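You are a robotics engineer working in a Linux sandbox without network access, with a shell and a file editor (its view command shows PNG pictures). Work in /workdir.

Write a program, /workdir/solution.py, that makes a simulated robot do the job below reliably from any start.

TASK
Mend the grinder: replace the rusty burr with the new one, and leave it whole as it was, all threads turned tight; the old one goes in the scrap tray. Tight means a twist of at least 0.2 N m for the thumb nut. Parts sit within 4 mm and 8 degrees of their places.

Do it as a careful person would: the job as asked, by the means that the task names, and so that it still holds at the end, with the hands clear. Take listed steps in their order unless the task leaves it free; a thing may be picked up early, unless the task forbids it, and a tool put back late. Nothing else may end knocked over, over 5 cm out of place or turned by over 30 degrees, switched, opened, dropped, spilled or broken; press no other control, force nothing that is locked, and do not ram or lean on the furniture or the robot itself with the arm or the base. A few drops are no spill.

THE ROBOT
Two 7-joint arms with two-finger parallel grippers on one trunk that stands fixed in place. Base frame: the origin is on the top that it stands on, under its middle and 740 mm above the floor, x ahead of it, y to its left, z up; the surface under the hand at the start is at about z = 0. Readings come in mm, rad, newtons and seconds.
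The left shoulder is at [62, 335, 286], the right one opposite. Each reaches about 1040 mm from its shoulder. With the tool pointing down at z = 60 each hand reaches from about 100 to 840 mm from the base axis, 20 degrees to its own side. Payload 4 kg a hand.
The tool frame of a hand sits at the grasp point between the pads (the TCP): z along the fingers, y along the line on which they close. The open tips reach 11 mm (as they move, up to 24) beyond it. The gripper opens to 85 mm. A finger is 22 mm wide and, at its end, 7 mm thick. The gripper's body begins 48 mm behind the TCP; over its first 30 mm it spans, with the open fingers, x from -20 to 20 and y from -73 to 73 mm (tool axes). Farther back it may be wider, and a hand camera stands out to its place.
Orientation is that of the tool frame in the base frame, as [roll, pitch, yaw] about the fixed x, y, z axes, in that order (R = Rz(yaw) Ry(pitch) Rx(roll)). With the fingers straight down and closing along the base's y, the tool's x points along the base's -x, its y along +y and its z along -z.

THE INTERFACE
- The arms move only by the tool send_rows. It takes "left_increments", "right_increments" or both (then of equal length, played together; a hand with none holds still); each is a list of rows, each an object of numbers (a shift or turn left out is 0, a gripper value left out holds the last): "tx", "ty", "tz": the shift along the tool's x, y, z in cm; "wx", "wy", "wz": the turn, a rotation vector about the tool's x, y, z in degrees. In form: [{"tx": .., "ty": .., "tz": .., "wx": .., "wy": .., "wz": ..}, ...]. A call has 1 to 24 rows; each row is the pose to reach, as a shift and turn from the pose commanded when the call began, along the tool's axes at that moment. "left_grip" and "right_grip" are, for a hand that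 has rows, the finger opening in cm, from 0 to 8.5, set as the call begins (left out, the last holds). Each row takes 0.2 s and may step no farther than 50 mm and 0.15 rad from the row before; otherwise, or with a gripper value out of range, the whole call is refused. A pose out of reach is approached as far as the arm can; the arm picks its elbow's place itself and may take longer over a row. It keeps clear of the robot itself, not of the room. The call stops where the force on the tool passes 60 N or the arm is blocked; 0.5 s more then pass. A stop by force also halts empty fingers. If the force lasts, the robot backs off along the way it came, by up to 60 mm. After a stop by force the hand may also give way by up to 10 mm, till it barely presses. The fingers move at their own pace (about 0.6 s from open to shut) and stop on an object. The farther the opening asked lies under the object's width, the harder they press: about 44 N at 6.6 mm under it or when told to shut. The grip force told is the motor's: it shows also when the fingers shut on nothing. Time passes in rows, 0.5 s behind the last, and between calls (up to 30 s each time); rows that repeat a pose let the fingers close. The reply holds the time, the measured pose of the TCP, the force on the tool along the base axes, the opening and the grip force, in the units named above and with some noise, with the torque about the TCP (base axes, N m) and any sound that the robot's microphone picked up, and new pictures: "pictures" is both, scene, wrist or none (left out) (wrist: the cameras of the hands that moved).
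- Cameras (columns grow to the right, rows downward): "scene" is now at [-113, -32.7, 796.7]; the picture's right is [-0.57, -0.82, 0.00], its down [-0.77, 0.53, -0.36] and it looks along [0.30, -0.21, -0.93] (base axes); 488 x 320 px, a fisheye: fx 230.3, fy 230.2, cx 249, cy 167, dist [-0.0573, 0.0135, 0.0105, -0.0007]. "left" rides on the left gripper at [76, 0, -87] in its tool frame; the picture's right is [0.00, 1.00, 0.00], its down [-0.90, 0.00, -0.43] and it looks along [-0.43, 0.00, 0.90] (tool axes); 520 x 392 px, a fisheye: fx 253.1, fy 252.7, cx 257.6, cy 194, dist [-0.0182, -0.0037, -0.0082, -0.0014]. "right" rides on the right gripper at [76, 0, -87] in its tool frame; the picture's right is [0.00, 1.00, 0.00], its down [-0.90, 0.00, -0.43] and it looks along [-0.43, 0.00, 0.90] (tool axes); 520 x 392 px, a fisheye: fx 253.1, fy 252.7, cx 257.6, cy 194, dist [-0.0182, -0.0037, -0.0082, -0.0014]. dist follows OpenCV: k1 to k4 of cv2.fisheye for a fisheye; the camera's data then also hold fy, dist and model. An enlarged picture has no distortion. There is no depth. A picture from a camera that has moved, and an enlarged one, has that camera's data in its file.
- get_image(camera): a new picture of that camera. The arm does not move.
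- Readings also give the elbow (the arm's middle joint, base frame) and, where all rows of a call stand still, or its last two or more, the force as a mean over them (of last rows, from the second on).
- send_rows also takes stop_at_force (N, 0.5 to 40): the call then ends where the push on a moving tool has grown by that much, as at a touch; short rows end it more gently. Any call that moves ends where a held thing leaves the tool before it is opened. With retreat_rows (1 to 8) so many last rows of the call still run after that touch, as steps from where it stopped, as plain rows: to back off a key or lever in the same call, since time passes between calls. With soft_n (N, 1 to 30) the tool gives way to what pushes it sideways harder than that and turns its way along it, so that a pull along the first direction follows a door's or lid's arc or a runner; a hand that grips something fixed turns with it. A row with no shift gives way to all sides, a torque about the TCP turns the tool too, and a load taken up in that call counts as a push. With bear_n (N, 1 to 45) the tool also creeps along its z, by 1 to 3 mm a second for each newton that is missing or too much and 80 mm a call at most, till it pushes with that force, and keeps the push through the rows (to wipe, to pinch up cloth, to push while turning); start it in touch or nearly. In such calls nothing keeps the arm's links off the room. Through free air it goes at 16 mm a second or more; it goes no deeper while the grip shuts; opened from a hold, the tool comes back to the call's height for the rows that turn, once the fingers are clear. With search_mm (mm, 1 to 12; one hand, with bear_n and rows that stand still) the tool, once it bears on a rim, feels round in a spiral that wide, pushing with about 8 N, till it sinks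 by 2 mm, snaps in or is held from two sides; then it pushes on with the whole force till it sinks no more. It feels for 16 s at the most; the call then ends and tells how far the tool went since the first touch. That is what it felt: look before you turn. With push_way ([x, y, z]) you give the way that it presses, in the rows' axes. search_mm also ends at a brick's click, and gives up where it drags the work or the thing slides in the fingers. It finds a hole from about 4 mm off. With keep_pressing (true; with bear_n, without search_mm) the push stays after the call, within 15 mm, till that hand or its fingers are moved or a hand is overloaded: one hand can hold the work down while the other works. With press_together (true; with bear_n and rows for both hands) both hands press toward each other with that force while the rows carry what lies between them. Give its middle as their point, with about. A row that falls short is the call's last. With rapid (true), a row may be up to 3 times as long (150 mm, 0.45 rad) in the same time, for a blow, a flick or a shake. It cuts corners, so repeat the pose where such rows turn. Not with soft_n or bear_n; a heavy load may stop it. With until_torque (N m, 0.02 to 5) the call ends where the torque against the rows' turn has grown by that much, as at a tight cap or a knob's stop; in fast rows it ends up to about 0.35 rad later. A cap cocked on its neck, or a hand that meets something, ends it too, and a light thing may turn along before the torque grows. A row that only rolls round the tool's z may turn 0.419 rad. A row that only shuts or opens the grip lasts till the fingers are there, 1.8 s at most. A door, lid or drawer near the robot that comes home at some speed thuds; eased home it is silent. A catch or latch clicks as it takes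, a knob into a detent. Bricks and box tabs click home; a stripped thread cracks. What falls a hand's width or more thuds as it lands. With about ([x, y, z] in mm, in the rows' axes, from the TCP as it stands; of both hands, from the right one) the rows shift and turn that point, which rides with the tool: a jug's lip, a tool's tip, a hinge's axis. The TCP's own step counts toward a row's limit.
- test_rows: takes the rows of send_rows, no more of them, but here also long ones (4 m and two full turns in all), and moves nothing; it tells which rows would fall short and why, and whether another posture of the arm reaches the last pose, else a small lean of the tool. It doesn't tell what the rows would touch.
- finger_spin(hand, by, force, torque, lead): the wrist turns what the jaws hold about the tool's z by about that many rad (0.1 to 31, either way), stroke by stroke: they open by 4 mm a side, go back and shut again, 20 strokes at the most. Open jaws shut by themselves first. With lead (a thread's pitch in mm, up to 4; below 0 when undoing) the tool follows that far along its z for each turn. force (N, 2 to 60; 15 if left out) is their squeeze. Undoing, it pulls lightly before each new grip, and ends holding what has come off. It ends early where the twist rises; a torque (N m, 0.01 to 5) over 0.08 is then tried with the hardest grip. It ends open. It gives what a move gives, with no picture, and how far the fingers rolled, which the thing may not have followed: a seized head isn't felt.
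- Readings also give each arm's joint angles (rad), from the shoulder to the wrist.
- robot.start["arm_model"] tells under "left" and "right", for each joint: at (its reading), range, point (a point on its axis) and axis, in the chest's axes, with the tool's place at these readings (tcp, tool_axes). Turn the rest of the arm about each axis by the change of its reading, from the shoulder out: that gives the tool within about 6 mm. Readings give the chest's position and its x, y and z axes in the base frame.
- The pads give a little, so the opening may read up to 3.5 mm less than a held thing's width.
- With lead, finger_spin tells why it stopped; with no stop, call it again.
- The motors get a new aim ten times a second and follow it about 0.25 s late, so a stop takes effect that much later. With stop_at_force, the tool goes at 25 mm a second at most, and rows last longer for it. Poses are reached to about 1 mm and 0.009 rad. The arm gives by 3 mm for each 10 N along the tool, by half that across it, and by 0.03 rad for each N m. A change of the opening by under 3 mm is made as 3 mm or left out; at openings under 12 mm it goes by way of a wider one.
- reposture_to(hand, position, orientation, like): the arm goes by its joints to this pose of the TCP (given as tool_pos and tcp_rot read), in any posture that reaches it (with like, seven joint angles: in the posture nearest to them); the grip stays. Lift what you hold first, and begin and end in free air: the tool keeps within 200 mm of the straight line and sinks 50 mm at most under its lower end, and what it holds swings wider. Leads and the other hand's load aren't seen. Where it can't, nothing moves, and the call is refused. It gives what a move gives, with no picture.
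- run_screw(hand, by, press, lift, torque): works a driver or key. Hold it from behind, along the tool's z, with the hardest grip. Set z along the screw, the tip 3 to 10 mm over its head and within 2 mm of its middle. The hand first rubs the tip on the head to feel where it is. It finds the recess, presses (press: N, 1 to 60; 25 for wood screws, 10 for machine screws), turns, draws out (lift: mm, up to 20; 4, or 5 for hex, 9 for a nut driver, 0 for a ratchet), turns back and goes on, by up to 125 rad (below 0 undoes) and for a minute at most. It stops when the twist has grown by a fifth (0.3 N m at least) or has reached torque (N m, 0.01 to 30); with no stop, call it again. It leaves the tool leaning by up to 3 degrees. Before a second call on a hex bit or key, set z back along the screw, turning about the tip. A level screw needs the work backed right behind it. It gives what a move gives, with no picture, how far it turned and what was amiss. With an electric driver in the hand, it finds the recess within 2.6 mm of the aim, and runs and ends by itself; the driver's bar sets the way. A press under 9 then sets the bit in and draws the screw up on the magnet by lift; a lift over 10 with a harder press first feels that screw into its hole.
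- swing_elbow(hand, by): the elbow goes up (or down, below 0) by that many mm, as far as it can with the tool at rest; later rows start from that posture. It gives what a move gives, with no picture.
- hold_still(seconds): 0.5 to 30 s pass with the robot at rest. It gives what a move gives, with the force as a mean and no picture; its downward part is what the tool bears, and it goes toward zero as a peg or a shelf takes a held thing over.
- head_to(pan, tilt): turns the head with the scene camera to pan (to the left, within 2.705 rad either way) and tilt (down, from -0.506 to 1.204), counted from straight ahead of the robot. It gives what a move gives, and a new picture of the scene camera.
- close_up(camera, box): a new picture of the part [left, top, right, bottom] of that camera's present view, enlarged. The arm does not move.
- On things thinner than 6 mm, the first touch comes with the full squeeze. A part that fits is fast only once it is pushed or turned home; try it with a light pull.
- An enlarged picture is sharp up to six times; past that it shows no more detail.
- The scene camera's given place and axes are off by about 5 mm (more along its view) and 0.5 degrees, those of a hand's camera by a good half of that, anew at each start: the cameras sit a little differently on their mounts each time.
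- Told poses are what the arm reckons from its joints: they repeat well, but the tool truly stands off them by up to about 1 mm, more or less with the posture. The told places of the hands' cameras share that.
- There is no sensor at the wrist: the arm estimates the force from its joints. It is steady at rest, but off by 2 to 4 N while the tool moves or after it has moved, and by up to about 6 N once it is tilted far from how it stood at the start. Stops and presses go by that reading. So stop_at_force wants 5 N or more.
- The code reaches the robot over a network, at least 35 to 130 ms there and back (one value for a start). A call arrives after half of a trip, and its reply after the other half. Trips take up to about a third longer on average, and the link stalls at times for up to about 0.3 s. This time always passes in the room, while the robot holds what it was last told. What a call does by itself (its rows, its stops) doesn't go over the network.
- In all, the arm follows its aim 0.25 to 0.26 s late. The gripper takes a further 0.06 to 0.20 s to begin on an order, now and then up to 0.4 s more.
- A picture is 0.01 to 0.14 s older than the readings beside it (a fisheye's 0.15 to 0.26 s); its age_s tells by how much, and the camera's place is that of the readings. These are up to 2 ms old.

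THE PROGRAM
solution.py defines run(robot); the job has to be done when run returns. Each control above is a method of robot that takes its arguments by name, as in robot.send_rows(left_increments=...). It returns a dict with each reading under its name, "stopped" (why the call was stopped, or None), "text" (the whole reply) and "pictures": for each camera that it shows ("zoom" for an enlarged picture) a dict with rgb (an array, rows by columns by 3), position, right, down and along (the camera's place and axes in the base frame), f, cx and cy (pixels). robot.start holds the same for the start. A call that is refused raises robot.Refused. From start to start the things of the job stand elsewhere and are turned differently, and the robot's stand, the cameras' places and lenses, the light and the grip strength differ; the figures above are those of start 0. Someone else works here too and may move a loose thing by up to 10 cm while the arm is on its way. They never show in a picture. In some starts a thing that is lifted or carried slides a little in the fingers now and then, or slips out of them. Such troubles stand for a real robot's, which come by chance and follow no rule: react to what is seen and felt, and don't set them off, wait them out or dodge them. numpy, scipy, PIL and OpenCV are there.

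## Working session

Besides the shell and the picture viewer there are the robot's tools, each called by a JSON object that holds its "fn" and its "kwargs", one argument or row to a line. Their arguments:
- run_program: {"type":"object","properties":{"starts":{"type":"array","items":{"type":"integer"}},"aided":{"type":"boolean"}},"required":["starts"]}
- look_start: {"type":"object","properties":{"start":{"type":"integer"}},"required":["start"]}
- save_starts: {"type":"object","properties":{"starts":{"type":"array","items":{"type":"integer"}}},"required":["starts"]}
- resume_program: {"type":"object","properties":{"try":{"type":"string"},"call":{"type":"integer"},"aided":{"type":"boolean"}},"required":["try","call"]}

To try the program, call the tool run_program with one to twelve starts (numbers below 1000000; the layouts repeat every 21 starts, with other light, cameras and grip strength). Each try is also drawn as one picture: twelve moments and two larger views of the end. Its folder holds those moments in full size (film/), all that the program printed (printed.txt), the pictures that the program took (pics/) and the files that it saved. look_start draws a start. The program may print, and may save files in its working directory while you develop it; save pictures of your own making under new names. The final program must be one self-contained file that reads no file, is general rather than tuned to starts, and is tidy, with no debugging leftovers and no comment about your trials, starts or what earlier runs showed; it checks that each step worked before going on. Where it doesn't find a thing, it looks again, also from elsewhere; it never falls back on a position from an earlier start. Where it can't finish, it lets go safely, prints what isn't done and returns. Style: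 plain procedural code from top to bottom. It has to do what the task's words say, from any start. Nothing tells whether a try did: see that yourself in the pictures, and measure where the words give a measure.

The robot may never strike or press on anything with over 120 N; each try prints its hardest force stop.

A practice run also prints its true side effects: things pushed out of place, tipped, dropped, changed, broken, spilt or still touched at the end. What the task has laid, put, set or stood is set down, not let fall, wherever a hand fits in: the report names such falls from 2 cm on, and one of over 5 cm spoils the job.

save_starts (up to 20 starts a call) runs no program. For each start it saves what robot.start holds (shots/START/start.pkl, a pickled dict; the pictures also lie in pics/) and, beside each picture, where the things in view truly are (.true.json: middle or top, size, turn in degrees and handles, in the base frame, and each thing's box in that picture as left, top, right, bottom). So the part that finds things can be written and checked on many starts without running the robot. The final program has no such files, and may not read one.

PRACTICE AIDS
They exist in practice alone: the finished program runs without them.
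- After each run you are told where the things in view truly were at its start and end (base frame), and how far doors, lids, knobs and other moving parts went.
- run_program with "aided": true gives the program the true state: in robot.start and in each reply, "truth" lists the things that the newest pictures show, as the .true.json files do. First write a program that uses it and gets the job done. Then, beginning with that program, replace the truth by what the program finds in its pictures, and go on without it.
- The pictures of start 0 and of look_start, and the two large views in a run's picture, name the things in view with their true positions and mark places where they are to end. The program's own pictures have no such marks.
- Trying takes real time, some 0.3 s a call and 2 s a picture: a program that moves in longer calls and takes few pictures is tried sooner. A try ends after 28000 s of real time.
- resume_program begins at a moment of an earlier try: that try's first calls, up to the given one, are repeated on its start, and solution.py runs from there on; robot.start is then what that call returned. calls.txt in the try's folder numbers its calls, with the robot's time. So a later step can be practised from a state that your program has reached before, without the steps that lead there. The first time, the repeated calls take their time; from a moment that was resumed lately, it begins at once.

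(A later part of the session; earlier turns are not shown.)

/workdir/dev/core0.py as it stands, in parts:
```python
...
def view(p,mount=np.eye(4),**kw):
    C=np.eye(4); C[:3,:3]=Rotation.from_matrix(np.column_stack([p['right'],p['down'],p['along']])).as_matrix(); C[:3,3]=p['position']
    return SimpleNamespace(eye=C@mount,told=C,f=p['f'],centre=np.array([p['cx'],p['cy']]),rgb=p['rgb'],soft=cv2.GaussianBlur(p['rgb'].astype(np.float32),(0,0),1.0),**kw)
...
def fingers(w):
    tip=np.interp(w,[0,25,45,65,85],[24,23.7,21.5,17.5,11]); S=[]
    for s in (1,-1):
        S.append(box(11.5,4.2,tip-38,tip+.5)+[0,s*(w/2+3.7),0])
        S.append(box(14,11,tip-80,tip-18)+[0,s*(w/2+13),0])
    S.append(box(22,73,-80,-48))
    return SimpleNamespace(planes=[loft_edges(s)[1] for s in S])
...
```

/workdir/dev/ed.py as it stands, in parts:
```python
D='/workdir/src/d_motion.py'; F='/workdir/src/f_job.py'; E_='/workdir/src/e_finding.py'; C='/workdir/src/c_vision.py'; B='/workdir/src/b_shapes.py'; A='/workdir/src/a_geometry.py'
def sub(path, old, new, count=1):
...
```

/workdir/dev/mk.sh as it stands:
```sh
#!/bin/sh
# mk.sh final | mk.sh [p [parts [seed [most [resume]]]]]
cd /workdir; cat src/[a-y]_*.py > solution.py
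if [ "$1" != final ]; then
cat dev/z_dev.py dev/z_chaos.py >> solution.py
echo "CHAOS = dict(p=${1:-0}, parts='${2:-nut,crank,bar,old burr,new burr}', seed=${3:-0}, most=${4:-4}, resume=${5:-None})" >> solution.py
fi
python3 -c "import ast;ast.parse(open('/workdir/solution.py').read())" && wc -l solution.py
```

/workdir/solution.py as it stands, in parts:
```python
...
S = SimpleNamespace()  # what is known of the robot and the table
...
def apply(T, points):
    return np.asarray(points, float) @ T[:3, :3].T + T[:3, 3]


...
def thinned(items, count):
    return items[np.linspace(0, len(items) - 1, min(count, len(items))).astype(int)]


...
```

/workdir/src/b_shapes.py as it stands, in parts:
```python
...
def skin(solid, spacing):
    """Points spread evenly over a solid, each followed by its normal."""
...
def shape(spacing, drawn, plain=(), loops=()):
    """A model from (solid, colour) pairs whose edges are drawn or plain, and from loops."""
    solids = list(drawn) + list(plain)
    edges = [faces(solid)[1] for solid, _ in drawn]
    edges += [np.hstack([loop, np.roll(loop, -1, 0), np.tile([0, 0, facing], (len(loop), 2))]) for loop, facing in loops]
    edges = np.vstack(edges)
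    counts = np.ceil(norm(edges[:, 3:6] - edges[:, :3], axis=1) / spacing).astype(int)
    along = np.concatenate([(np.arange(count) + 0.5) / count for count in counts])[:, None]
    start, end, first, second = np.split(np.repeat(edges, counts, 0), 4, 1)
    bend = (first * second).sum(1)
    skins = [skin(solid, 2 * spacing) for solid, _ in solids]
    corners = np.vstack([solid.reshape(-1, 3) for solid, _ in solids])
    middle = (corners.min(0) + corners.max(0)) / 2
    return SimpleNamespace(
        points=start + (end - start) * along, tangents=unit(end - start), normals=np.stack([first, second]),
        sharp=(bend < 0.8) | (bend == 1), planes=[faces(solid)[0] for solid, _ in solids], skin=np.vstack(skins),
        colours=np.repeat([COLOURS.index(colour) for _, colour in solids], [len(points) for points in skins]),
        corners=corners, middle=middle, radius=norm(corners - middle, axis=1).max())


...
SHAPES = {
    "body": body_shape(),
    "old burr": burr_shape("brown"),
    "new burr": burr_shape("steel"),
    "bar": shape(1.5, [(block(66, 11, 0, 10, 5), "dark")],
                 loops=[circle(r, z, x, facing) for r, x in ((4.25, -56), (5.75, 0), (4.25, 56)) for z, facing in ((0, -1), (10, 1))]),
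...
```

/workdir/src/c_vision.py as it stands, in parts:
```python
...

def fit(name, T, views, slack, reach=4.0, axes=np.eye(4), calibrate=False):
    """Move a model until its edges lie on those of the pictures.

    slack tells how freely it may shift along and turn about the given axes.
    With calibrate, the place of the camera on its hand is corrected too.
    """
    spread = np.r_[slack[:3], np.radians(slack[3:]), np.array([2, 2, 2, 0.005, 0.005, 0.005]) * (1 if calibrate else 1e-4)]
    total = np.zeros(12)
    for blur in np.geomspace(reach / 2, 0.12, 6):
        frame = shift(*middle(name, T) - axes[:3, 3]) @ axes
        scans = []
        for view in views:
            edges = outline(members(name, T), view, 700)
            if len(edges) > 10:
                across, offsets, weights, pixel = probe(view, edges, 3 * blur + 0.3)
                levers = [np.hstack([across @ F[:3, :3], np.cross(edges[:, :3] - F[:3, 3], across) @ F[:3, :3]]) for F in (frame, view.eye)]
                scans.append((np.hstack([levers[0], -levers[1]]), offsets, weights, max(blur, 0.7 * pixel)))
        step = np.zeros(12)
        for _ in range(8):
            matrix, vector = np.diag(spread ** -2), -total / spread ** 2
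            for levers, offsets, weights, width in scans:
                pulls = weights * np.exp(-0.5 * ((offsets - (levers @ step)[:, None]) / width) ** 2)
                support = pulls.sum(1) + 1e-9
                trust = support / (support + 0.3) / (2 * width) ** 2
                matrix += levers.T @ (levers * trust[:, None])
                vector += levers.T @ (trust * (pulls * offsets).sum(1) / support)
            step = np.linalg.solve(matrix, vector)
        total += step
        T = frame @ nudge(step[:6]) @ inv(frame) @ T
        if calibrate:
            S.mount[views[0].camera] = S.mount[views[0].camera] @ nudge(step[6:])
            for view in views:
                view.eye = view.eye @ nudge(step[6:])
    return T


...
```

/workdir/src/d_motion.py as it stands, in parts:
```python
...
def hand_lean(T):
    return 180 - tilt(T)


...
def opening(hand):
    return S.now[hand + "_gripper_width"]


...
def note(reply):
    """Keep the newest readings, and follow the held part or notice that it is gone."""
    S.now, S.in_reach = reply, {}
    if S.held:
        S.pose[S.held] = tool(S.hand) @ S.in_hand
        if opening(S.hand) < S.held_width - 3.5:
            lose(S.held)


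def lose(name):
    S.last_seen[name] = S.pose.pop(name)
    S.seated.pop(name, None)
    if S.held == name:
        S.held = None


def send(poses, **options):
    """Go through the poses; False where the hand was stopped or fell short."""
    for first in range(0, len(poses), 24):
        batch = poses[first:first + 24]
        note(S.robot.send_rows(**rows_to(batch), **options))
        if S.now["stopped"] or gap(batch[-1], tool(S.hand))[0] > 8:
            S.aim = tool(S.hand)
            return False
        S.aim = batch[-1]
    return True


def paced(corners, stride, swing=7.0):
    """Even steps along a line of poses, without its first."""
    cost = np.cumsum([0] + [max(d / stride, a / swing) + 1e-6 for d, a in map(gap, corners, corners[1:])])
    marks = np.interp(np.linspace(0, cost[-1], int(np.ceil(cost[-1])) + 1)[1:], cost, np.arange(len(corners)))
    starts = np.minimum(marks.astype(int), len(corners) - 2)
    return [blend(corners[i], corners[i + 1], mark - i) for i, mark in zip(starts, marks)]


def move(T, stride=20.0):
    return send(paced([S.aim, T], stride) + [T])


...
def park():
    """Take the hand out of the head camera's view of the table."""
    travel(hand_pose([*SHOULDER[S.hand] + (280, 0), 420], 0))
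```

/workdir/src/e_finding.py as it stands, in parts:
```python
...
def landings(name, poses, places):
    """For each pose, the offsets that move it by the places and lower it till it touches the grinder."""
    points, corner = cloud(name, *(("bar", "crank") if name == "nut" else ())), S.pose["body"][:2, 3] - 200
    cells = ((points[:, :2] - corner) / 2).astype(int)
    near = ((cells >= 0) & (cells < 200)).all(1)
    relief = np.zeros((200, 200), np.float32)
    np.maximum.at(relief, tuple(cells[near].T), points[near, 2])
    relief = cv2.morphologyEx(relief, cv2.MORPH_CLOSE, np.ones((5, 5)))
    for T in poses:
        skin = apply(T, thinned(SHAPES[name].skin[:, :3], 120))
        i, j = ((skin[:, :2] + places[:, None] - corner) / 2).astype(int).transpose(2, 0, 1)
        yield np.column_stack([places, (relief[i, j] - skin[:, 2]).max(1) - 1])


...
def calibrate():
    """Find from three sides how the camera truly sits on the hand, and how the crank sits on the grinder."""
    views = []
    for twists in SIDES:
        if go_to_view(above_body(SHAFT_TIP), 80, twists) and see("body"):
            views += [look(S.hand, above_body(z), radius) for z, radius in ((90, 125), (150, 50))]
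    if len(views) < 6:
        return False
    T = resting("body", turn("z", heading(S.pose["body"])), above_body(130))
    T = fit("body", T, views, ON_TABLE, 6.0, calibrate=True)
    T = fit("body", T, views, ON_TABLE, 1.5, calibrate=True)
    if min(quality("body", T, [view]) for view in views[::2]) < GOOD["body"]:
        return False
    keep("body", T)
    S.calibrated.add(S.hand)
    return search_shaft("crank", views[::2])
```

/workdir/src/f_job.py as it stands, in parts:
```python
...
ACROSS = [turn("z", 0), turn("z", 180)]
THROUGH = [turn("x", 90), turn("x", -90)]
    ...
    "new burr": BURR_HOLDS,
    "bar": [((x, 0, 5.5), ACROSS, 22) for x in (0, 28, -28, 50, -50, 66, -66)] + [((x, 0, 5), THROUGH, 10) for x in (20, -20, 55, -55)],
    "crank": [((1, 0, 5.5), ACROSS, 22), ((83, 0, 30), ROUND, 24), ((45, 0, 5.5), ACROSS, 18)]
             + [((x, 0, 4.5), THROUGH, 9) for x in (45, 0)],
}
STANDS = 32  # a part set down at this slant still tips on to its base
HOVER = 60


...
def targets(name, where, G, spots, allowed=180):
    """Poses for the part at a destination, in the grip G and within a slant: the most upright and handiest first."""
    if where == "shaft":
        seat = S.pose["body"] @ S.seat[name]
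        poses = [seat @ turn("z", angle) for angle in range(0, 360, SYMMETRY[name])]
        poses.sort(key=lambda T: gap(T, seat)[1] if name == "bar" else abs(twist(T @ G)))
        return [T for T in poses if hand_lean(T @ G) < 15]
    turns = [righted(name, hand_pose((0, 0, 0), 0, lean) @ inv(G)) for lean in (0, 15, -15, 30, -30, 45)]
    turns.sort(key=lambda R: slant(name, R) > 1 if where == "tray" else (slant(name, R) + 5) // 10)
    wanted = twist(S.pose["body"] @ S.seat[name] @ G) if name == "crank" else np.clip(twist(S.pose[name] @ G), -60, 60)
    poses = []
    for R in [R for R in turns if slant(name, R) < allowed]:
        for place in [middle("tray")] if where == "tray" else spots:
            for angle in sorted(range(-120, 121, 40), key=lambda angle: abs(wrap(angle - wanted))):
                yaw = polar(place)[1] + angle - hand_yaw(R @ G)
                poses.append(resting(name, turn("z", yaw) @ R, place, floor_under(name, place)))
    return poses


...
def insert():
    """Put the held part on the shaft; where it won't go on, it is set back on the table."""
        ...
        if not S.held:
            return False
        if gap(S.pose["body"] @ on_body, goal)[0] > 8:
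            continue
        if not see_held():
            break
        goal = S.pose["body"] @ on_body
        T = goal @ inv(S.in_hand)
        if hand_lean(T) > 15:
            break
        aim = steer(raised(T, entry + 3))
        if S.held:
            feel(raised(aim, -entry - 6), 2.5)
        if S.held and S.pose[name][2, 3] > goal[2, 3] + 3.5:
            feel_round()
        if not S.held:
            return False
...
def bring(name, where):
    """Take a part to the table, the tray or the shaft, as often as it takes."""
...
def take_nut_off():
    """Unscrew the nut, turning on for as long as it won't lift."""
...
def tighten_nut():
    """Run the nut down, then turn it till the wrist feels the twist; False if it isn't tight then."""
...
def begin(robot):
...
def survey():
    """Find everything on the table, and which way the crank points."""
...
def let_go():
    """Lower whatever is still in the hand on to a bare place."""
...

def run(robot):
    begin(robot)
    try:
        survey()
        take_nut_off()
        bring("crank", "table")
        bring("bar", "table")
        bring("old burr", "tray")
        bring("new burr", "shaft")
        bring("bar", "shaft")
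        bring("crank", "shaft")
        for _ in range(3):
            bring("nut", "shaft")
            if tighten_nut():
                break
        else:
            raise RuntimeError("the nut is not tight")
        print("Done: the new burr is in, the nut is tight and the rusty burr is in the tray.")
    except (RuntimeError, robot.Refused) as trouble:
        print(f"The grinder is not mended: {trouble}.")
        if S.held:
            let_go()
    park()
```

```bash
cd /workdir; cp -r src dev/src_before_tidy; python3 - <<'E'
import re
def sub(p,a,b):
    s=open(p).read(); assert s.count(a)==1,(p,a,s.count(a)); open(p,'w').write(s.replace(a,b))
D,F='src/d_motion.py','src/f_job.py'
sub(D,"""        if opening(S.hand) < S.held_width - 3.5:
            lose(S.held)""","""        if opening(S.hand) < S.held_width - 3.5:
            print(f"The {S.held} has slipped out of the fingers.")
            lose(S.held)""")
sub(F,"HOVER = 60\n","STRAIGHT = 14  # the most that the hand may lean while it puts a part on the shaft\nHOVER = 60\n")
sub(F,"if hand_lean(T @ G) < 15]","if hand_lean(T @ G) < STRAIGHT]")
sub(F,"if hand_lean(T) > 15:","if hand_lean(T) > STRAIGHT:")
s=open(F).read()
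i=s.index("def run(robot):")
s=s[:i]+'''def run(robot):
    moves = [("crank", "table"), ("bar", "table"), ("old burr", "tray"), ("new burr", "shaft"), ("bar", "shaft"), ("crank", "shaft")]
    to_do = ["nut off"] + [f"{name} to the {where}" for name, where in moves] + ["nut on and tight"]
    begin(robot)
    try:
        survey()
        take_nut_off()
        to_do.pop(0)
        for name, where in moves:
            bring(name, where)
            to_do.pop(0)
        put_nut_on()
        print("Done: the new burr is in, the nut is tight and the rusty burr is in the tray.")
    except Exception as trouble:
        print(f"Stopped: {trouble}. Not done: {', '.join(to_do)}.")
        if S.held:
            let_go()
    park()
'''
s=s.replace('''            return True
    return False


# ---------------------------------------------------------------- the job
''','''            return True
    return False


def put_nut_on():
    for _ in range(3):
        bring("nut", "shaft")
        if tighten_nut():
            return
    raise RuntimeError("the nut would not turn tight")


# ---------------------------------------------------------------- the job
''')
open(F,'w').write(s)
for p in 'a_geometry b_shapes c_vision d_motion e_finding'.split():
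    p='src/'+p+'.py'; t=open(p).read().rstrip('\n')+'\n\n\n'; open(p,'w').write(t)
E
dev/mk.sh final; python3 -m pyflakes solution.py 2>&1 | head; awk 'length>135{print FILENAME": "FNR": "length}' solution.py
python3 - <<'E'
import ast,re
s=open('/workdir/solution.py').read(); t=ast.parse(s)
names=[n.name for n in t.body if isinstance(n,ast.FunctionDef)]+[x.id for n in t.body if isinstance(n,ast.Assign) for x in n.targets if isinstance(x,ast.Name)]
used=[n.id for n in ast.walk(t) if isinstance(n,ast.Name) and isinstance(n.ctx,ast.Load)]
print('unused',[n for n in names if n not in used], 'dups',{n for n in names if names.count(n)>1})
for f in t.body:
    if isinstance(f,ast.FunctionDef):
        st={n.id for n in ast.walk(f) if isinstance(n,ast.Name) and isinstance(n.ctx,ast.Store)}|{a.arg for a in f.args.args}
        ld={n.id for n in ast.walk(f) if isinstance(n,ast.Name) and isinstance(n.ctx,ast.Load)}
        if st-ld-{'_'}: print(f.name,st-ld-{'_'})
        sh=st&set(names)
        if sh: print('shadow',f.name,sh)
print(sorted(set(re.findall(r'\bS\.(\w+)',s))))
print(re.findall(r'.*(?:truth|open\(|pickle|start \d).*',s))
E
cat dev/z_dev.py | head -80
```

```text
1519 solution.py
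python3.13: No module named pyflakes
solution.py: 330: 140
solution.py: 1049: 136
unused ['run'] dups set()
shadow shape {'middle'}
shadow fit {'calibrate'}
best_guesses {'score'}
shadow landings {'skin'}
['aim', 'calibrated', 'failed', 'fixtures', 'hand', 'held', 'held_width', 'in_hand', 'in_reach', 'last_seen', 'lens', 'mount', 'now', 'on_hand', 'pose', 'robot', 'seat', 'seated', 'table', 'table_tint']
[]


# ---- development logging
import pickle, time, traceback
_N = {'body':'coffee grinder','old burr':'rusty burr','new burr':'new burr','bar':'bridge bar','crank':'grinder crank','nut':'thumb nut','tray':'scrap tray','leaflet':'leaflet'}
_L = SimpleNamespace(file=None, depth=0, calls=0, truth={}, fits=[], clock=0, zooms=0, arm=[])
def _log(*a):
    print(f"{_L.clock:6.1f} #{_L.calls:<4d}" + '  '*_L.depth, *a, file=_L.file, flush=True)
def _p(name, T):
    s = f"{np.round(T[:3,3],1).tolist()} h{heading(T):.0f} t{tilt(T):.1f}"
    t = _L.truth.get(_N[name])
    if t: s += f" [true d{np.round(middle(name,T)-t['centre'],1).tolist()} h{t['yaw']:.0f} t{t.get('tilt')}]"
    return s
class _Robot:
    def __init__(s, r): s.r = r; s.start = r.start; s.Refused = r.Refused
    def __getattr__(s, k):
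        def f(**kw):
            _L.calls += 1
            r = getattr(s.r, k)(**kw)
            _L.clock = r.get('clock', _L.clock)
            if r.get('pictures') and 'truth' in r: _L.truth = {x['name']: x for x in r['truth']}
            if k not in ('test_rows', 'close_up'): _L.arm.append((_L.calls, k, len(kw.get('left_increments', [])), r['left_tool_pos'], r['left_joint angles'], r['left_elbow'], r['clock']))
            if k == 'test_rows':
                if 'every row' not in r['text']: _log('unreachable:', r['text'][:110])
            elif k == 'reposture_to': _log('reposture', S.now['left_joint angles'], '->', r['left_joint angles'], r['stopped'])
            elif k == 'swing_elbow': _log('swing', S.now['left_elbow'], '->', r['left_elbow'], r['stopped'])
            elif k != 'close_up':
                extra = [l[:160] for l in r['text'].split('\n') if l and not l.startswith(('clock','left_','right_','chest','head','left joints','right joints','Picture','picture','hardest press','stops so far'))]
                if r.get('stopped') or (extra and k != 'head_to'): _log('*', k, r['left_tool_pos'], 'F', r['left_contact_force'], 'w', r['left_gripper_width'], extra)
            return r
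        return f
def _wrap(n, show=None, enter=True):
    g = globals()[n]
    def f(*a, **k):
        args = ','.join(str(x) for x in a if isinstance(x, (str, int)))
        if enter: _log(f'{n}({args})')
        _L.depth += 1
        try: r = g(*a, **k)
        finally: _L.depth -= 1
        if show: _log(f'{n}({args}) ->', show(r, *a))
        return r
    globals()[n] = f
_look = look
def look(camera, point, radius):
    v = _look(camera, point, radius); v.call = _L.calls; v.index = _L.zooms; _L.zooms += 1; v.width = opening('left'); return v
_best_fit = best_fit
def best_fit(name, guesses, views, *a, **k):
    T, m = _best_fit(name, guesses, views, *a, **k)
    e, c = agreement(name, T, views)
    _log(f"fit {name} {views[0].camera}{[v.call for v in views]} {'held ' if S.held == name else ''}q={m:.2f} e={e:.2f} c={c:.2f}", _p(name, T))
    _L.fits.append(dict(name=name, T=T, q=m, guesses=guesses, pose=dict(S.pose), seated=dict(S.seated), table=S.table, fixtures=S.fixtures, held=S.held, mount=dict(S.mount), tint=S.table_tint, truth=_L.truth,
        views=[dict(call=v.call, index=v.index, eye=v.eye, camera=v.camera, focal=v.focal, centre=v.centre, size=v.size, fingers=v.fingers, width=v.width) for v in views]))
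    return T, m
_feel = feel
def feel(T, *a, **k):
    r = _feel(T, *a, **k)
    if _L.depth and S.held: _log('feel', r, 'aim', np.round(T[:3,3],1).tolist(), 'off', np.round(tool(S.hand)[:3,3]-T[:3,3],2).tolist(), 'F', S.now['left_contact_force'])
    return r
for _n in ('search', 'bring', 'spin_nut', 'set_down', 'survey', 'overview', 'tighten_nut', 'search_shaft', 'dig_out'): _wrap(_n)
_wrap("pick", lambda r, *a: f"{r} w={opening(S.hand)} N={S.now['left_grasp_force']}", False)
_wrap('insert', lambda r: r)
_wrap('plan', lambda r, n, w: r and f"{r[2]} w{r[1]} lean {hand_lean(S.pose[n] @ r[0]):.0f} twist {twist(S.pose[n] @ r[0]):.0f} grip {np.round(r[0][:3,3],1).tolist()}", False)
_wrap('calibrate', lambda r: f"{S.calibrated} {np.round(S.mount['left'][:3,3],2).tolist()} {np.round(Rotation.from_matrix(S.mount['left'][:3,:3]).as_rotvec(degrees=True),2).tolist()} " + _p('body', S.pose['body']))
_wrap('steer', lambda r, T: f"err {np.round(tool(S.hand)[:3,3]-T[:3,3],2).tolist()} bias {np.round(r[:2,3]-T[:2,3],2).tolist()} ang {gap(tool(S.hand),T)[1]:.2f}", False)
_wrap('see_held', lambda r: f"{r} in hand {np.round(S.in_hand[:3,3],2).tolist()} tilt {180-tilt(S.in_hand):.1f}", False)
_wrap('lose', lambda r, n: np.round(S.last_seen[n][:3,3]).tolist(), False)
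_run = run
def run(robot):
    _L.file = open('log.txt', 'w'); t0 = time.process_time()
    try: _run(_Robot(robot))
    except Exception:
        _log(traceback.format_exc()); print(traceback.format_exc()[-400:])
    finally:
        _log('cpu', round(time.process_time()-t0)); pickle.dump(_L.fits, open('fits.pkl', 'wb')); pickle.dump(_L.arm, open('arm.pkl', 'wb'))
```

```bash
cd /workdir; python3 - <<'E'
def sub(p,a,b):
    s=open(p).read(); assert s.count(a)==1,(p,a,s.count(a)); open(p,'w').write(s.replace(a,b))
B,C,E_,F='src/b_shapes.py','src/c_vision.py','src/e_finding.py','src/f_job.py'
sub(B,"    middle = (corners.min(0) + corners.max(0)) / 2\n","    centre = (corners.min(0) + corners.max(0)) / 2\n")
sub(B,"middle=middle, radius=norm(corners - middle, axis=1)","middle=centre, radius=norm(corners - centre, axis=1)")
sub(C,"axes=np.eye(4), calibrate=False):","axes=np.eye(4), with_mount=False):")
sub(C,"With calibrate, the place","With with_mount, the place")
sub(C,"With with_mount, the place of the camera on its hand is corrected too.","If with_mount is set, the place of the camera on its hand is corrected too.")
sub(C,"(1 if calibrate else 1e-4)","(1 if with_mount else 1e-4)")
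sub(C,"        if calibrate:\n","        if with_mount:\n")
sub(E_,"6.0, calibrate=True)","6.0, with_mount=True)")
sub(E_,"1.5, calibrate=True)","1.5, with_mount=True)")
sub(E_,"""        skin = apply(T, thinned(SHAPES[name].skin[:, :3], 120))
        i, j = ((skin[:, :2] + places""","""        shell = apply(T, thinned(SHAPES[name].skin[:, :3], 120))
        i, j = ((shell[:, :2] + places""")
sub(E_,"(relief[i, j] - skin[:, 2])","(relief[i, j] - shell[:, 2])")
sub(C,"""                levers = [np.hstack([across @ F[:3, :3], np.cross(edges[:, :3] - F[:3, 3], across) @ F[:3, :3]]) for F in (frame, view.eye)]
""","""                levers = [np.hstack([across @ F[:3, :3], np.cross(edges[:, :3] - F[:3, 3], across) @ F[:3, :3]])
                          for F in (frame, view.eye)]
""")
sub(F,"""    "bar": [((x, 0, 5.5), ACROSS, 22) for x in (0, 28, -28, 50, -50, 66, -66)] + [((x, 0, 5), THROUGH, 10) for x in (20, -20, 55, -55)],
""","""    "bar": [((x, 0, 5.5), ACROSS, 22) for x in (0, 28, -28, 50, -50, 66, -66)]
           + [((x, 0, 5), THROUGH, 10) for x in (20, -20, 55, -55)],
""")
E
dev/mk.sh final; grep -n "calibrate" solution.py; python3 -c "
import sys; sys.path.insert(0,'/workdir'); import solution; print('ok')"; rm -rf __pycache__
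```

```text
1521 solution.py
740:    return ON_TABLE if camera in S.calibrated else FROM_AFAR
753:    if name not in S.last_seen or name == S.held or on_shaft(name, T) or views[0].camera not in S.calibrated:
1019:def calibrate():
1033:    S.calibrated.add(S.hand)
1457:    S.calibrated, S.pose, S.last_seen, S.in_reach, S.failed, S.held = set(), {}, {}, {}, [], None
1484:        if calibrate():
ok
```

{"fn": "run_program", "kwargs": {
  "starts": [1000,1001,1002,1003,1004,1005,1006,1007,1008,1009,1010,1011]
}}

```text
start 1000: the program ran to its end; ended at 583 s after 346 calls; force stops 0; side effects: none; picture: runs/051_start1000/film.png
truly, at the start (base frame, mm): coffee grinder middle [400.0, 56.0, 88.0], turned -91.0 degrees; new burr middle [280.0, 179.0, 24.0], turned 151.0 degrees; bridge bar middle [404.0, 56.0, 148.0], turned -91.0 degrees; grinder crank middle [403.0, 14.0, 174.0], turned -91.0 degrees; thumb nut middle [404.0, 56.0, 173.0], turned -91.0 degrees; rusty burr middle [404.0, 56.0, 118.0], turned -91.0 degrees; scrap top [211.0, -22.0, 4.0], turned 143.0 degrees; leaflet middle [648.0, -77.0, 133.0], turned -77.0 degrees; scrap tray middle [211.0, -22.0, 13.0], turned 143.0 degrees
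truly, at the end (base frame, mm): coffee grinder middle [400.0, 56.0, 88.0], turned -91.0 degrees; new burr middle [404.0, 56.0, 118.0], turned 167.0 degrees; bridge bar middle [403.0, 56.0, 148.0], turned -91.0 degrees; grinder crank middle [402.0, 14.0, 173.0], turned -91.0 degrees; thumb nut middle [404.0, 56.0, 173.0], turned 130.0 degrees; rusty burr middle [212.0, -22.0, 28.0], turned -116.0 degrees; scrap top [211.0, -22.0, 4.0], turned 143.0 degrees
Done: the new burr is in, the nut is tight and the rusty burr is in the tray.

start 1001: the program ran to its end; ended at 573 s after 344 calls; force stops 0; side effects: none; picture: runs/051_start1001/film.png
truly, at the start (base frame, mm): coffee grinder middle [260.0, 199.0, 88.0], turned -88.0 degrees; new burr middle [291.0, 1.0, 24.0], turned 91.0 degrees; bridge bar middle [263.0, 199.0, 148.0], turned -88.0 degrees; grinder crank middle [264.0, 157.0, 174.0], turned -88.0 degrees; thumb nut middle [263.0, 199.0, 173.0], turned -88.0 degrees; rusty burr middle [263.0, 199.0, 118.0], turned -88.0 degrees; scrap top [215.0, -239.0, 4.0], turned -84.0 degrees; leaflet middle [544.0, -118.0, 133.0], turned -105.0 degrees; scrap tray middle [215.0, -239.0, 13.0], turned -84.0 degrees
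truly, at the end (base frame, mm): coffee grinder middle [260.0, 199.0, 88.0], turned -89.0 degrees; new burr middle [264.0, 199.0, 118.0], turned 106.0 degrees; bridge bar middle [264.0, 199.0, 148.0], turned -89.0 degrees; grinder crank middle [265.0, 157.0, 173.0], turned -88.0 degrees; thumb nut middle [263.0, 199.0, 173.0], turned 164.0 degrees; rusty burr middle [221.0, -237.0, 28.0], turned -110.0 degrees; scrap top [208.0, -240.0, 4.0], turned -84.0 degrees; scrap tray middle [208.0, -240.0, 13.0], turned -84.0 degrees; leaflet middle [544.0, -118.0, 133.0], turned -105.0 degrees
Done: the new burr is in, the nut is tight and the rusty burr is in the tray.

start 1002: the program ran to its end; ended at 620 s after 382 calls; force stops 0; side effects: none; picture: runs/051_start1002/film.png
truly, at the start (base frame, mm): coffee grinder middle [308.0, 233.0, 88.0], turned -90.0 degrees; new burr middle [285.0, 89.0, 24.0], turned 80.0 degrees; bridge bar middle [312.0, 233.0, 148.0], turned -90.0 degrees; grinder crank middle [311.0, 191.0, 174.0], turned -90.0 degrees; thumb nut middle [312.0, 233.0, 173.0], turned -90.0 degrees; rusty burr middle [312.0, 233.0, 118.0], turned -90.0 degrees; scrap top [267.0, -51.0, 4.0], turned -128.0 degrees; leaflet middle [547.0, -73.0, 133.0], turned -89.0 degrees; scrap tray middle [267.0, -51.0, 13.0], turned -128.0 degrees
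truly, at the end (base frame, mm): coffee grinder middle [308.0, 233.0, 88.0], turned -90.0 degrees; new burr middle [311.0, 233.0, 118.0], turned 109.0 degrees; bridge bar middle [311.0, 233.0, 148.0], turned -90.0 degrees; grinder crank middle [311.0, 192.0, 173.0], turned -90.0 degrees; thumb nut middle [311.0, 233.0, 173.0], turned 171.0 degrees; rusty burr middle [267.0, -51.0, 28.0], turned -140.0 degrees; scrap top [267.0, -51.0, 4.0], turned -128.0 degrees
Done: the new burr is in, the nut is tight and the rusty burr is in the tray.

start 1003: the program ran to its end; ended at 595 s after 358 calls; force stops 0; side effects: none; picture: runs/051_start1003/film.png
truly, at the start (base frame, mm): coffee grinder middle [240.0, -56.0, 88.0], turned -154.0 degrees; new burr middle [367.0, 112.0, 24.0], turned -140.0 degrees; bridge bar middle [241.0, -59.0, 148.0], turned -154.0 degrees; grinder crank middle [203.0, -77.0, 174.0], turned -154.0 degrees; thumb nut middle [241.0, -59.0, 173.0], turned -154.0 degrees; rusty burr middle [241.0, -59.0, 118.0], turned -154.0 degrees; scrap top [209.0, -249.0, 4.0], turned -98.0 degrees; leaflet middle [504.0, -237.0, 133.0], turned -96.0 degrees; scrap tray middle [209.0, -249.0, 13.0], turned -98.0 degrees
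truly, at the end (base frame, mm): coffee grinder middle [239.0, -56.0, 88.0], turned -154.0 degrees; new burr middle [240.0, -59.0, 118.0], turned -162.0 degrees; bridge bar middle [241.0, -59.0, 148.0], turned -154.0 degrees; grinder crank middle [203.0, -77.0, 173.0], turned -154.0 degrees; thumb nut middle [241.0, -59.0, 173.0], turned 37.0 degrees; rusty burr middle [210.0, -249.0, 28.0], turned -143.0 degrees; scrap top [209.0, -249.0, 4.0], turned -98.0 degrees; leaflet middle [504.0, -237.0, 133.0], turned -96.0 degrees; scrap tray middle [209.0, -249.0, 13.0], turned -98.0 degrees
Done: the new burr is in, the nut is tight and the rusty burr is in the tray.

start 1004: the program ran to its end; ended at 562 s after 341 calls; force stops 0; side effects: none; picture: runs/051_start1004/film.png
truly, at the start (base frame, mm): coffee grinder middle [333.0, 186.0, 88.0], turned -102.0 degrees; new burr middle [227.0, -19.0, 24.0], turned -6.0 degrees; bridge bar middle [337.0, 185.0, 148.0], turned -102.0 degrees; grinder crank middle [328.0, 144.0, 174.0], turned -102.0 degrees; thumb nut middle [337.0, 185.0, 173.0], turned -102.0 degrees; rusty burr middle [337.0, 185.0, 118.0], turned -102.0 degrees; scrap top [405.0, -152.0, 4.0], turned 55.0 degrees; scrap tray middle [405.0, -152.0, 13.0], turned 55.0 degrees; leaflet middle [663.0, -73.0, 133.0], turned -80.0 degrees
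truly, at the end (base frame, mm): coffee grinder middle [333.0, 186.0, 88.0], turned -102.0 degrees; new burr middle [337.0, 185.0, 118.0], turned 31.0 degrees; bridge bar middle [337.0, 185.0, 148.0], turned -102.0 degrees; grinder crank middle [329.0, 144.0, 173.0], turned -101.0 degrees; thumb nut middle [337.0, 185.0, 173.0], turned -179.0 degrees; rusty burr middle [405.0, -153.0, 28.0], turned -133.0 degrees; scrap top [405.0, -152.0, 4.0], turned 55.0 degrees
Done: the new burr is in, the nut is tight and the rusty burr is in the tray.

start 1005: the program ran to its end; ended at 580 s after 342 calls; force stops 0; side effects: none; picture: runs/051_start1005/film.png
truly, at the start (base frame, mm): coffee grinder middle [393.0, 86.0, 88.0], turned -106.0 degrees; new burr middle [124.0, -92.0, 24.0], turned 171.0 degrees; bridge bar middle [397.0, 85.0, 148.0], turned -106.0 degrees; grinder crank middle [385.0, 45.0, 174.0], turned -106.0 degrees; thumb nut middle [397.0, 85.0, 173.0], turned -106.0 degrees; rusty burr middle [397.0, 85.0, 118.0], turned -106.0 degrees; scrap top [404.0, -103.0, 4.0], turned 177.0 degrees; scrap tray middle [404.0, -103.0, 13.0], turned 177.0 degrees; leaflet middle [682.0, -91.0, 133.0], turned -95.0 degrees
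truly, at the end (base frame, mm): coffee grinder middle [394.0, 86.0, 88.0], turned -106.0 degrees; new burr middle [397.0, 86.0, 118.0], turned -145.0 degrees; bridge bar middle [397.0, 85.0, 148.0], turned -106.0 degrees; grinder crank middle [385.0, 45.0, 173.0], turned -106.0 degrees; thumb nut middle [397.0, 85.0, 173.0], turned 154.0 degrees; rusty burr middle [404.0, -103.0, 28.0], turned -121.0 degrees; scrap top [404.0, -103.0, 4.0], turned 177.0 degrees
Done: the new burr is in, the nut is tight and the rusty burr is in the tray.

start 1006: the program ran to its end; ended at 597 s after 395 calls; force stops 0; side effects: none; picture: runs/051_start1006/film.png
truly, at the start (base frame, mm): coffee grinder middle [363.0, 117.0, 88.0], turned -138.0 degrees; new burr middle [194.0, -154.0, 24.0], turned 94.0 degrees; bridge bar middle [365.0, 114.0, 148.0], turned -138.0 degrees; grinder crank middle [334.0, 86.0, 174.0], turned -138.0 degrees; thumb nut middle [365.0, 114.0, 173.0], turned -138.0 degrees; rusty burr middle [365.0, 114.0, 118.0], turned -138.0 degrees; scrap top [370.0, -128.0, 4.0], turned 78.0 degrees; leaflet middle [605.0, -158.0, 133.0], turned -99.0 degrees; scrap tray middle [370.0, -128.0, 13.0], turned 78.0 degrees
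truly, at the end (base frame, mm): coffee grinder middle [363.0, 117.0, 88.0], turned -138.0 degrees; new burr middle [365.0, 115.0, 118.0], turned 139.0 degrees; bridge bar middle [365.0, 114.0, 148.0], turned -138.0 degrees; grinder crank middle [334.0, 86.0, 174.0], turned -138.0 degrees; thumb nut middle [452.0, 239.0, 12.0], turned 162.0 degrees; rusty burr middle [368.0, -128.0, 28.0], turned -169.0 degrees; scrap top [370.0, -128.0, 4.0], turned 78.0 degrees
Stopped: the nut could not be brought to the shaft. Not done: nut on and tight.

start 1007: the program ran to its end; ended at 584 s after 345 calls; force stops 0; side effects: none; picture: runs/051_start1007/film.png
truly, at the start (base frame, mm): coffee grinder middle [359.0, 196.0, 88.0], turned -119.0 degrees; new burr middle [336.0, -127.0, 24.0], turned 54.0 degrees; bridge bar middle [362.0, 194.0, 148.0], turned -119.0 degrees; grinder crank middle [342.0, 158.0, 174.0], turned -119.0 degrees; thumb nut middle [362.0, 194.0, 173.0], turned -119.0 degrees; rusty burr middle [362.0, 194.0, 118.0], turned -119.0 degrees; scrap top [215.0, -204.0, 4.0], turned 1.0 degrees; leaflet middle [647.0, -198.0, 133.0], turned -93.0 degrees; scrap tray middle [215.0, -204.0, 13.0], turned 1.0 degrees
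truly, at the end (base frame, mm): coffee grinder middle [359.0, 196.0, 88.0], turned -119.0 degrees; new burr middle [362.0, 195.0, 118.0], turned 71.0 degrees; bridge bar middle [363.0, 194.0, 148.0], turned -119.0 degrees; grinder crank middle [342.0, 158.0, 173.0], turned -120.0 degrees; thumb nut middle [362.0, 194.0, 173.0], turned 126.0 degrees; rusty burr middle [213.0, -205.0, 28.0], turned -177.0 degrees; scrap top [215.0, -204.0, 4.0], turned 1.0 degrees
Done: the new burr is in, the nut is tight and the rusty burr is in the tray.

start 1008: the program ran to its end; ended at 644 s after 399 calls; force stops 0; side effects: none; picture: runs/051_start1008/film.png
truly, at the start (base frame, mm): coffee grinder middle [257.0, 125.0, 88.0], turned -97.0 degrees; new burr middle [398.0, 189.0, 24.0], turned 90.0 degrees; bridge bar middle [260.0, 124.0, 148.0], turned -97.0 degrees; grinder crank middle [255.0, 83.0, 174.0], turned -97.0 degrees; thumb nut middle [260.0, 124.0, 173.0], turned -97.0 degrees; rusty burr middle [260.0, 124.0, 118.0], turned -97.0 degrees; scrap top [319.0, -162.0, 4.0], turned -68.0 degrees; leaflet middle [572.0, -44.0, 133.0], turned -82.0 degrees; scrap tray middle [319.0, -162.0, 13.0], turned -68.0 degrees
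truly, at the end (base frame, mm): coffee grinder middle [256.0, 125.0, 88.0], turned -98.0 degrees; new burr middle [260.0, 124.0, 118.0], turned 57.0 degrees; bridge bar middle [260.0, 125.0, 148.0], turned -98.0 degrees; grinder crank middle [254.0, 83.0, 173.0], turned -98.0 degrees; thumb nut middle [260.0, 124.0, 173.0], turned 152.0 degrees; rusty burr middle [319.0, -162.0, 28.0], turned -131.0 degrees; scrap top [319.0, -162.0, 4.0], turned -68.0 degrees; scrap tray middle [319.0, -162.0, 13.0], turned -68.0 degrees
Done: the new burr is in, the nut is tight and the rusty burr is in the tray.

start 1009: the program ran to its end; ended at 705 s after 438 calls; force stops 0; side effects: none; picture: runs/051_start1009/film.png
truly, at the start (base frame, mm): coffee grinder middle [293.0, -6.0, 88.0], turned 57.0 degrees; new burr middle [404.0, -175.0, 24.0], turned 126.0 degrees; bridge bar middle [290.0, -5.0, 148.0], turned 57.0 degrees; grinder crank middle [313.0, 31.0, 174.0], turned 57.0 degrees; thumb nut middle [290.0, -5.0, 173.0], turned 57.0 degrees; rusty burr middle [290.0, -5.0, 118.0], turned 57.0 degrees; scrap top [552.0, 92.0, 4.0], turned 11.0 degrees; leaflet middle [575.0, 270.0, 133.0], turned -1.0 degrees; scrap tray middle [552.0, 92.0, 13.0], turned 11.0 degrees
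truly, at the end (base frame, mm): coffee grinder middle [293.0, -7.0, 88.0], turned 57.0 degrees; new burr middle [291.0, -5.0, 118.0], turned 118.0 degrees; bridge bar middle [291.0, -4.0, 148.0], turned 57.0 degrees; grinder crank middle [314.0, 30.0, 173.0], turned 56.0 degrees; thumb nut middle [290.0, -5.0, 173.0], turned -20.0 degrees; rusty burr middle [552.0, 91.0, 28.0], turned 78.0 degrees; scrap top [552.0, 92.0, 4.0], turned 11.0 degrees; leaflet middle [575.0, 270.0, 133.0], turned -1.0 degrees
The nut has slipped out of the fingers.
Done: the new burr is in, the nut is tight and the rusty burr is in the tray.

start 1010: the program ran to its end; ended at 568 s after 347 calls; force stops 0; side effects: none; picture: runs/051_start1010/film.png
truly, at the start (base frame, mm): coffee grinder middle [201.0, 109.0, 88.0], turned -85.0 degrees; new burr middle [356.0, 65.0, 24.0], turned 107.0 degrees; bridge bar middle [204.0, 109.0, 148.0], turned -85.0 degrees; grinder crank middle [208.0, 67.0, 174.0], turned -85.0 degrees; thumb nut middle [204.0, 109.0, 173.0], turned -85.0 degrees; rusty burr middle [204.0, 109.0, 118.0], turned -85.0 degrees; scrap top [352.0, -128.0, 4.0], turned -176.0 degrees; leaflet middle [623.0, 19.0, 133.0], turned -80.0 degrees; scrap tray middle [352.0, -128.0, 13.0], turned -176.0 degrees
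truly, at the end (base frame, mm): coffee grinder middle [201.0, 109.0, 88.0], turned -86.0 degrees; new burr middle [205.0, 109.0, 118.0], turned 96.0 degrees; bridge bar middle [205.0, 109.0, 148.0], turned -86.0 degrees; grinder crank middle [208.0, 68.0, 173.0], turned -85.0 degrees; thumb nut middle [204.0, 109.0, 173.0], turned 165.0 degrees; rusty burr middle [352.0, -128.0, 28.0], turned -80.0 degrees; scrap top [352.0, -128.0, 4.0], turned -176.0 degrees
Done: the new burr is in, the nut is tight and the rusty burr is in the tray.

start 1011: the program ran to its end; ended at 675 s after 395 calls; force stops 0; side effects: none; picture: runs/051_start1011/film.png
truly, at the start (base frame, mm): coffee grinder middle [195.0, 154.0, 88.0], turned -113.0 degrees; new burr middle [373.0, 70.0, 24.0], turned -101.0 degrees; bridge bar middle [198.0, 153.0, 148.0], turned -113.0 degrees; grinder crank middle [181.0, 114.0, 174.0], turned -113.0 degrees; thumb nut middle [198.0, 153.0, 173.0], turned -113.0 degrees; rusty burr middle [198.0, 153.0, 118.0], turned -113.0 degrees; scrap top [230.0, -113.0, 4.0], turned 155.0 degrees; leaflet middle [602.0, -153.0, 133.0], turned -81.0 degrees; scrap tray middle [230.0, -113.0, 13.0], turned 155.0 degrees
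truly, at the end (base frame, mm): coffee grinder middle [195.0, 155.0, 88.0], turned -113.0 degrees; new burr middle [197.0, 154.0, 118.0], turned -124.0 degrees; bridge bar middle [197.0, 153.0, 148.0], turned -113.0 degrees; grinder crank middle [181.0, 115.0, 173.0], turned -113.0 degrees; thumb nut middle [198.0, 153.0, 173.0], turned 146.0 degrees; rusty burr middle [231.0, -114.0, 28.0], turned -145.0 degrees; scrap top [230.0, -113.0, 4.0], turned 155.0 degrees
The bar has slipped out of the fingers.
The bar has slipped out of the fingers.
Done: the new burr is in, the nut is tight and the rusty burr is in the tray.
```

View /workdir/runs/051_start1006/film.png

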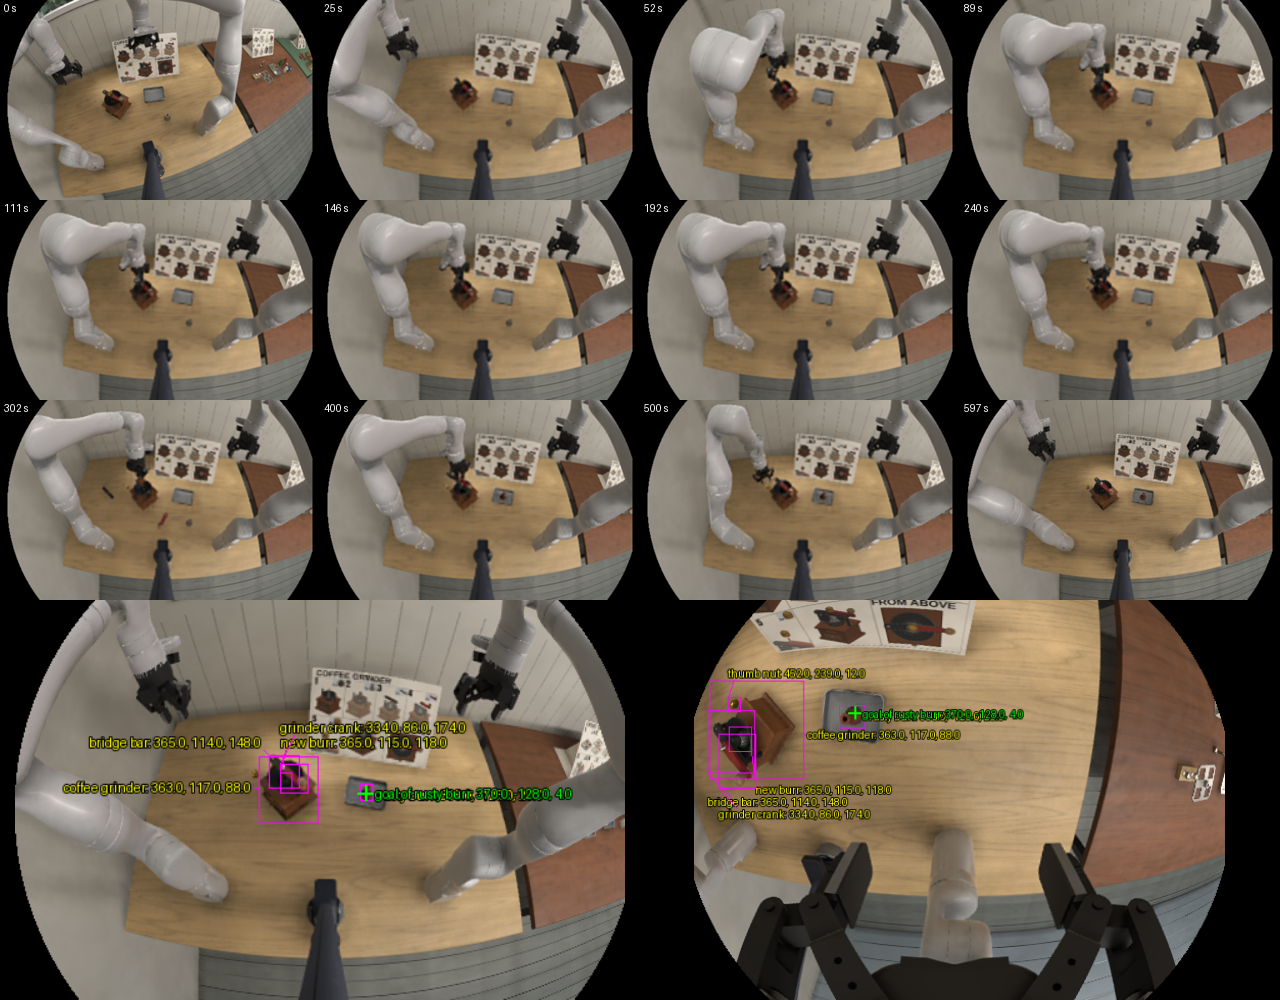

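```bash
cd /workdir; ls runs/051_start1006; ls runs/051_start1006/pics | wc -l; sed -n 285,395p runs/051_start1006/calls.txt | cut -c1-170
```

```text
calls.txt
film
film.png
pics
printed.txt
solution.py
178
285 454.2 s test_rows
286 455.5 s send_rows
287 458.1 s send_rows
288 458.2 s close_up
289 459.9 s send_rows
290 461.1 s send_rows
291 463.4 s send_rows
292 465.0 s send_rows
293 465.5 s test_rows
294 465.6 s test_rows
295 467.0 s send_rows
296 468.7 s send_rows
297 468.8 s close_up
298 470.6 s send_rows
299 471.8 s send_rows
300 474.0 s send_rows
301 475.7 s send_rows
302 476.1 s test_rows
303 476.3 s test_rows
304 477.6 s send_rows
305 480.9 s send_rows
306 481.1 s close_up
307 482.8 s send_rows
308 484.0 s send_rows
309 486.3 s send_rows
310 487.9 s send_rows
311 488.4 s test_rows
312 488.5 s test_rows
313 489.8 s send_rows
314 490.9 s send_rows
315 491.1 s close_up
316 492.8 s send_rows
317 494.0 s send_rows
318 496.3 s send_rows
319 497.9 s send_rows
320 498.4 s test_rows
321 498.5 s test_rows
322 499.8 s send_rows
323 504.2 s send_rows
324 504.3 s close_up
325 506.0 s send_rows
326 507.2 s send_rows
327 509.5 s send_rows
328 511.1 s send_rows
329 511.6 s test_rows
330 511.8 s test_rows
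331 513.1 s send_rows
332 514.2 s send_rows
333 514.3 s close_up
334 516.0 s send_rows
335 517.3 s send_rows
336 519.5 s send_rows
337 521.1 s send_rows
338 521.7 s test_rows
339 521.8 s test_rows
340 523.1 s send_rows
341 528.3 s send_rows
342 529.4 s swing_elbow
343 529.5 s close_up
344 531.2 s send_rows
345 532.5 s send_rows
346 534.7 s send_rows
347 536.3 s send_rows
348 536.9 s test_rows
349 537.0 s test_rows
350 538.4 s send_rows
351 539.5 s send_rows
352 539.6 s close_up
353 541.3 s send_rows
354 542.5 s send_rows
355 544.7 s send_rows
356 546.4 s send_rows
357 546.9 s test_rows
358 547.1 s test_rows
359 548.4 s send_rows
360 550.3 s send_rows
361 552.0 s swing_elbow
362 552.1 s close_up
363 553.8 s send_rows
364 555.1 s send_rows
365 557.3 s send_rows
366 559.1 s send_rows
367 559.6 s test_rows
368 559.8 s test_rows
369 561.1 s send_rows
370 562.2 s send_rows
371 562.3 s close_up
372 564.0 s send_rows
373 565.2 s send_rows
374 567.5 s send_rows
375 569.1 s send_rows
376 569.6 s test_rows
377 569.8 s test_rows
378 571.1 s send_rows
379 573.3 s send_rows
380 573.4 s close_up
381 575.1 s send_rows
382 576.3 s send_rows
383 578.6 s send_rows
384 580.2 s send_rows
385 580.8 s test_rows
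386 580.9 s test_rows
387 582.2 s send_rows
388 583.4 s send_rows
389 583.5 s close_up
390 585.1 s send_rows
391 586.4 s send_rows
392 588.6 s send_rows
393 590.2 s send_rows
394 595.7 s send_rows
395 597.3 s send_rows
```

```bash
cd /workdir; cp solution.py dev/final_v1.py; ls runs/051_start1006/pics | tail -44 | head -44 | tr '\n' ' '; sed -n 255,286p runs/051_start1006/calls.txt | tr '\n' ';'; python3 - <<'E'
import glob,cv2,numpy as np
f=sorted(glob.glob('/workdir/runs/051_start1006/pics/*.png'))[-16:]
ims=[cv2.resize(cv2.imread(p),(300,300)) for p in f]
cv2.imwrite('/workdir/pics/n1006.png',np.vstack([np.hstack(ims[i:i+4]) for i in range(0,16,4)]))
print(f)
E
dev/mk.sh 0
```

```text
279_zoom.json 279_zoom.png 288_zoom.json 288_zoom.png 289_zoom.json 289_zoom.png 290_zoom.json 290_zoom.png 297_zoom.json 297_zoom.png 301_zoom.json 301_zoom.png 302_zoom.json 302_zoom.png 303_zoom.json 303_zoom.png 308_zoom.json 308_zoom.png 317_zoom.json 317_zoom.png 327_zoom.json 327_zoom.png 336_zoom.json 336_zoom.png 346_zoom.json 346_zoom.png 355_zoom.json 355_zoom.png 365_zoom.json 365_zoom.png 374_zoom.json 374_zoom.png 385_zoom.json 385_zoom.png 394_zoom.json 394_zoom.png 404_zoom.json 404_zoom.png 414_zoom.json 414_zoom.png 423_zoom.json 423_zoom.png 432_zoom.json 432_zoom.png 255 403.7 s send_rows;256 404.6 s send_rows;257 407.3 s send_rows;258 425.3 s send_rows;259 425.5 s close_up;260 427.5 s send_rows;261 429.1 s send_rows;262 430.1 s send_rows;263 430.3 s close_up;264 430.4 s close_up;265 431.0 s close_up;266 431.8 s test_rows;267 431.9 s test_rows;268 432.8 s send_rows;269 436.1 s send_rows;270 436.2 s close_up;271 437.9 s send_rows;272 439.1 s send_rows;273 441.4 s send_rows;274 443.0 s send_rows;275 443.4 s test_rows;276 443.6 s test_rows;277 444.9 s send_rows;278 446.6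 s send_rows;279 446.8 s close_up;280 448.5 s send_rows;281 449.7 s send_rows;282 452.0 s send_rows;283 453.6 s send_rows;284 454.1 s test_rows;285 454.2 s test_rows;286 455.5 s send_rows;['/workdir/runs/051_start1006/pics/302_zoom.png', '/workdir/runs/051_start1006/pics/303_zoom.png', '/workdir/runs/051_start1006/pics/308_zoom.png', '/workdir/runs/051_start1006/pics/317_zoom.png', '/workdir/runs/051_start1006/pics/327_zoom.png', '/workdir/runs/051_start1006/pics/336_zoom.png', '/workdir/runs/051_start1006/pics/346_zoom.png', '/workdir/runs/051_start1006/pics/355_zoom.png', '/workdir/runs/051_start1006/pics/365_zoom.png', '/workdir/runs/051_start1006/pics/374_zoom.png', '/workdir/runs/051_start1006/pics/385_zoom.png', '/workdir/runs/051_start1006/pics/394_zoom.png', '/workdir/runs/051_start1006/pics/404_zoom.png', '/workdir/runs/051_start1006/pics/414_zoom.png', '/workdir/runs/051_start1006/pics/423_zoom.png', '/workdir/runs/051_start1006/pics/432_zoom.png']
1654 solution.py
```

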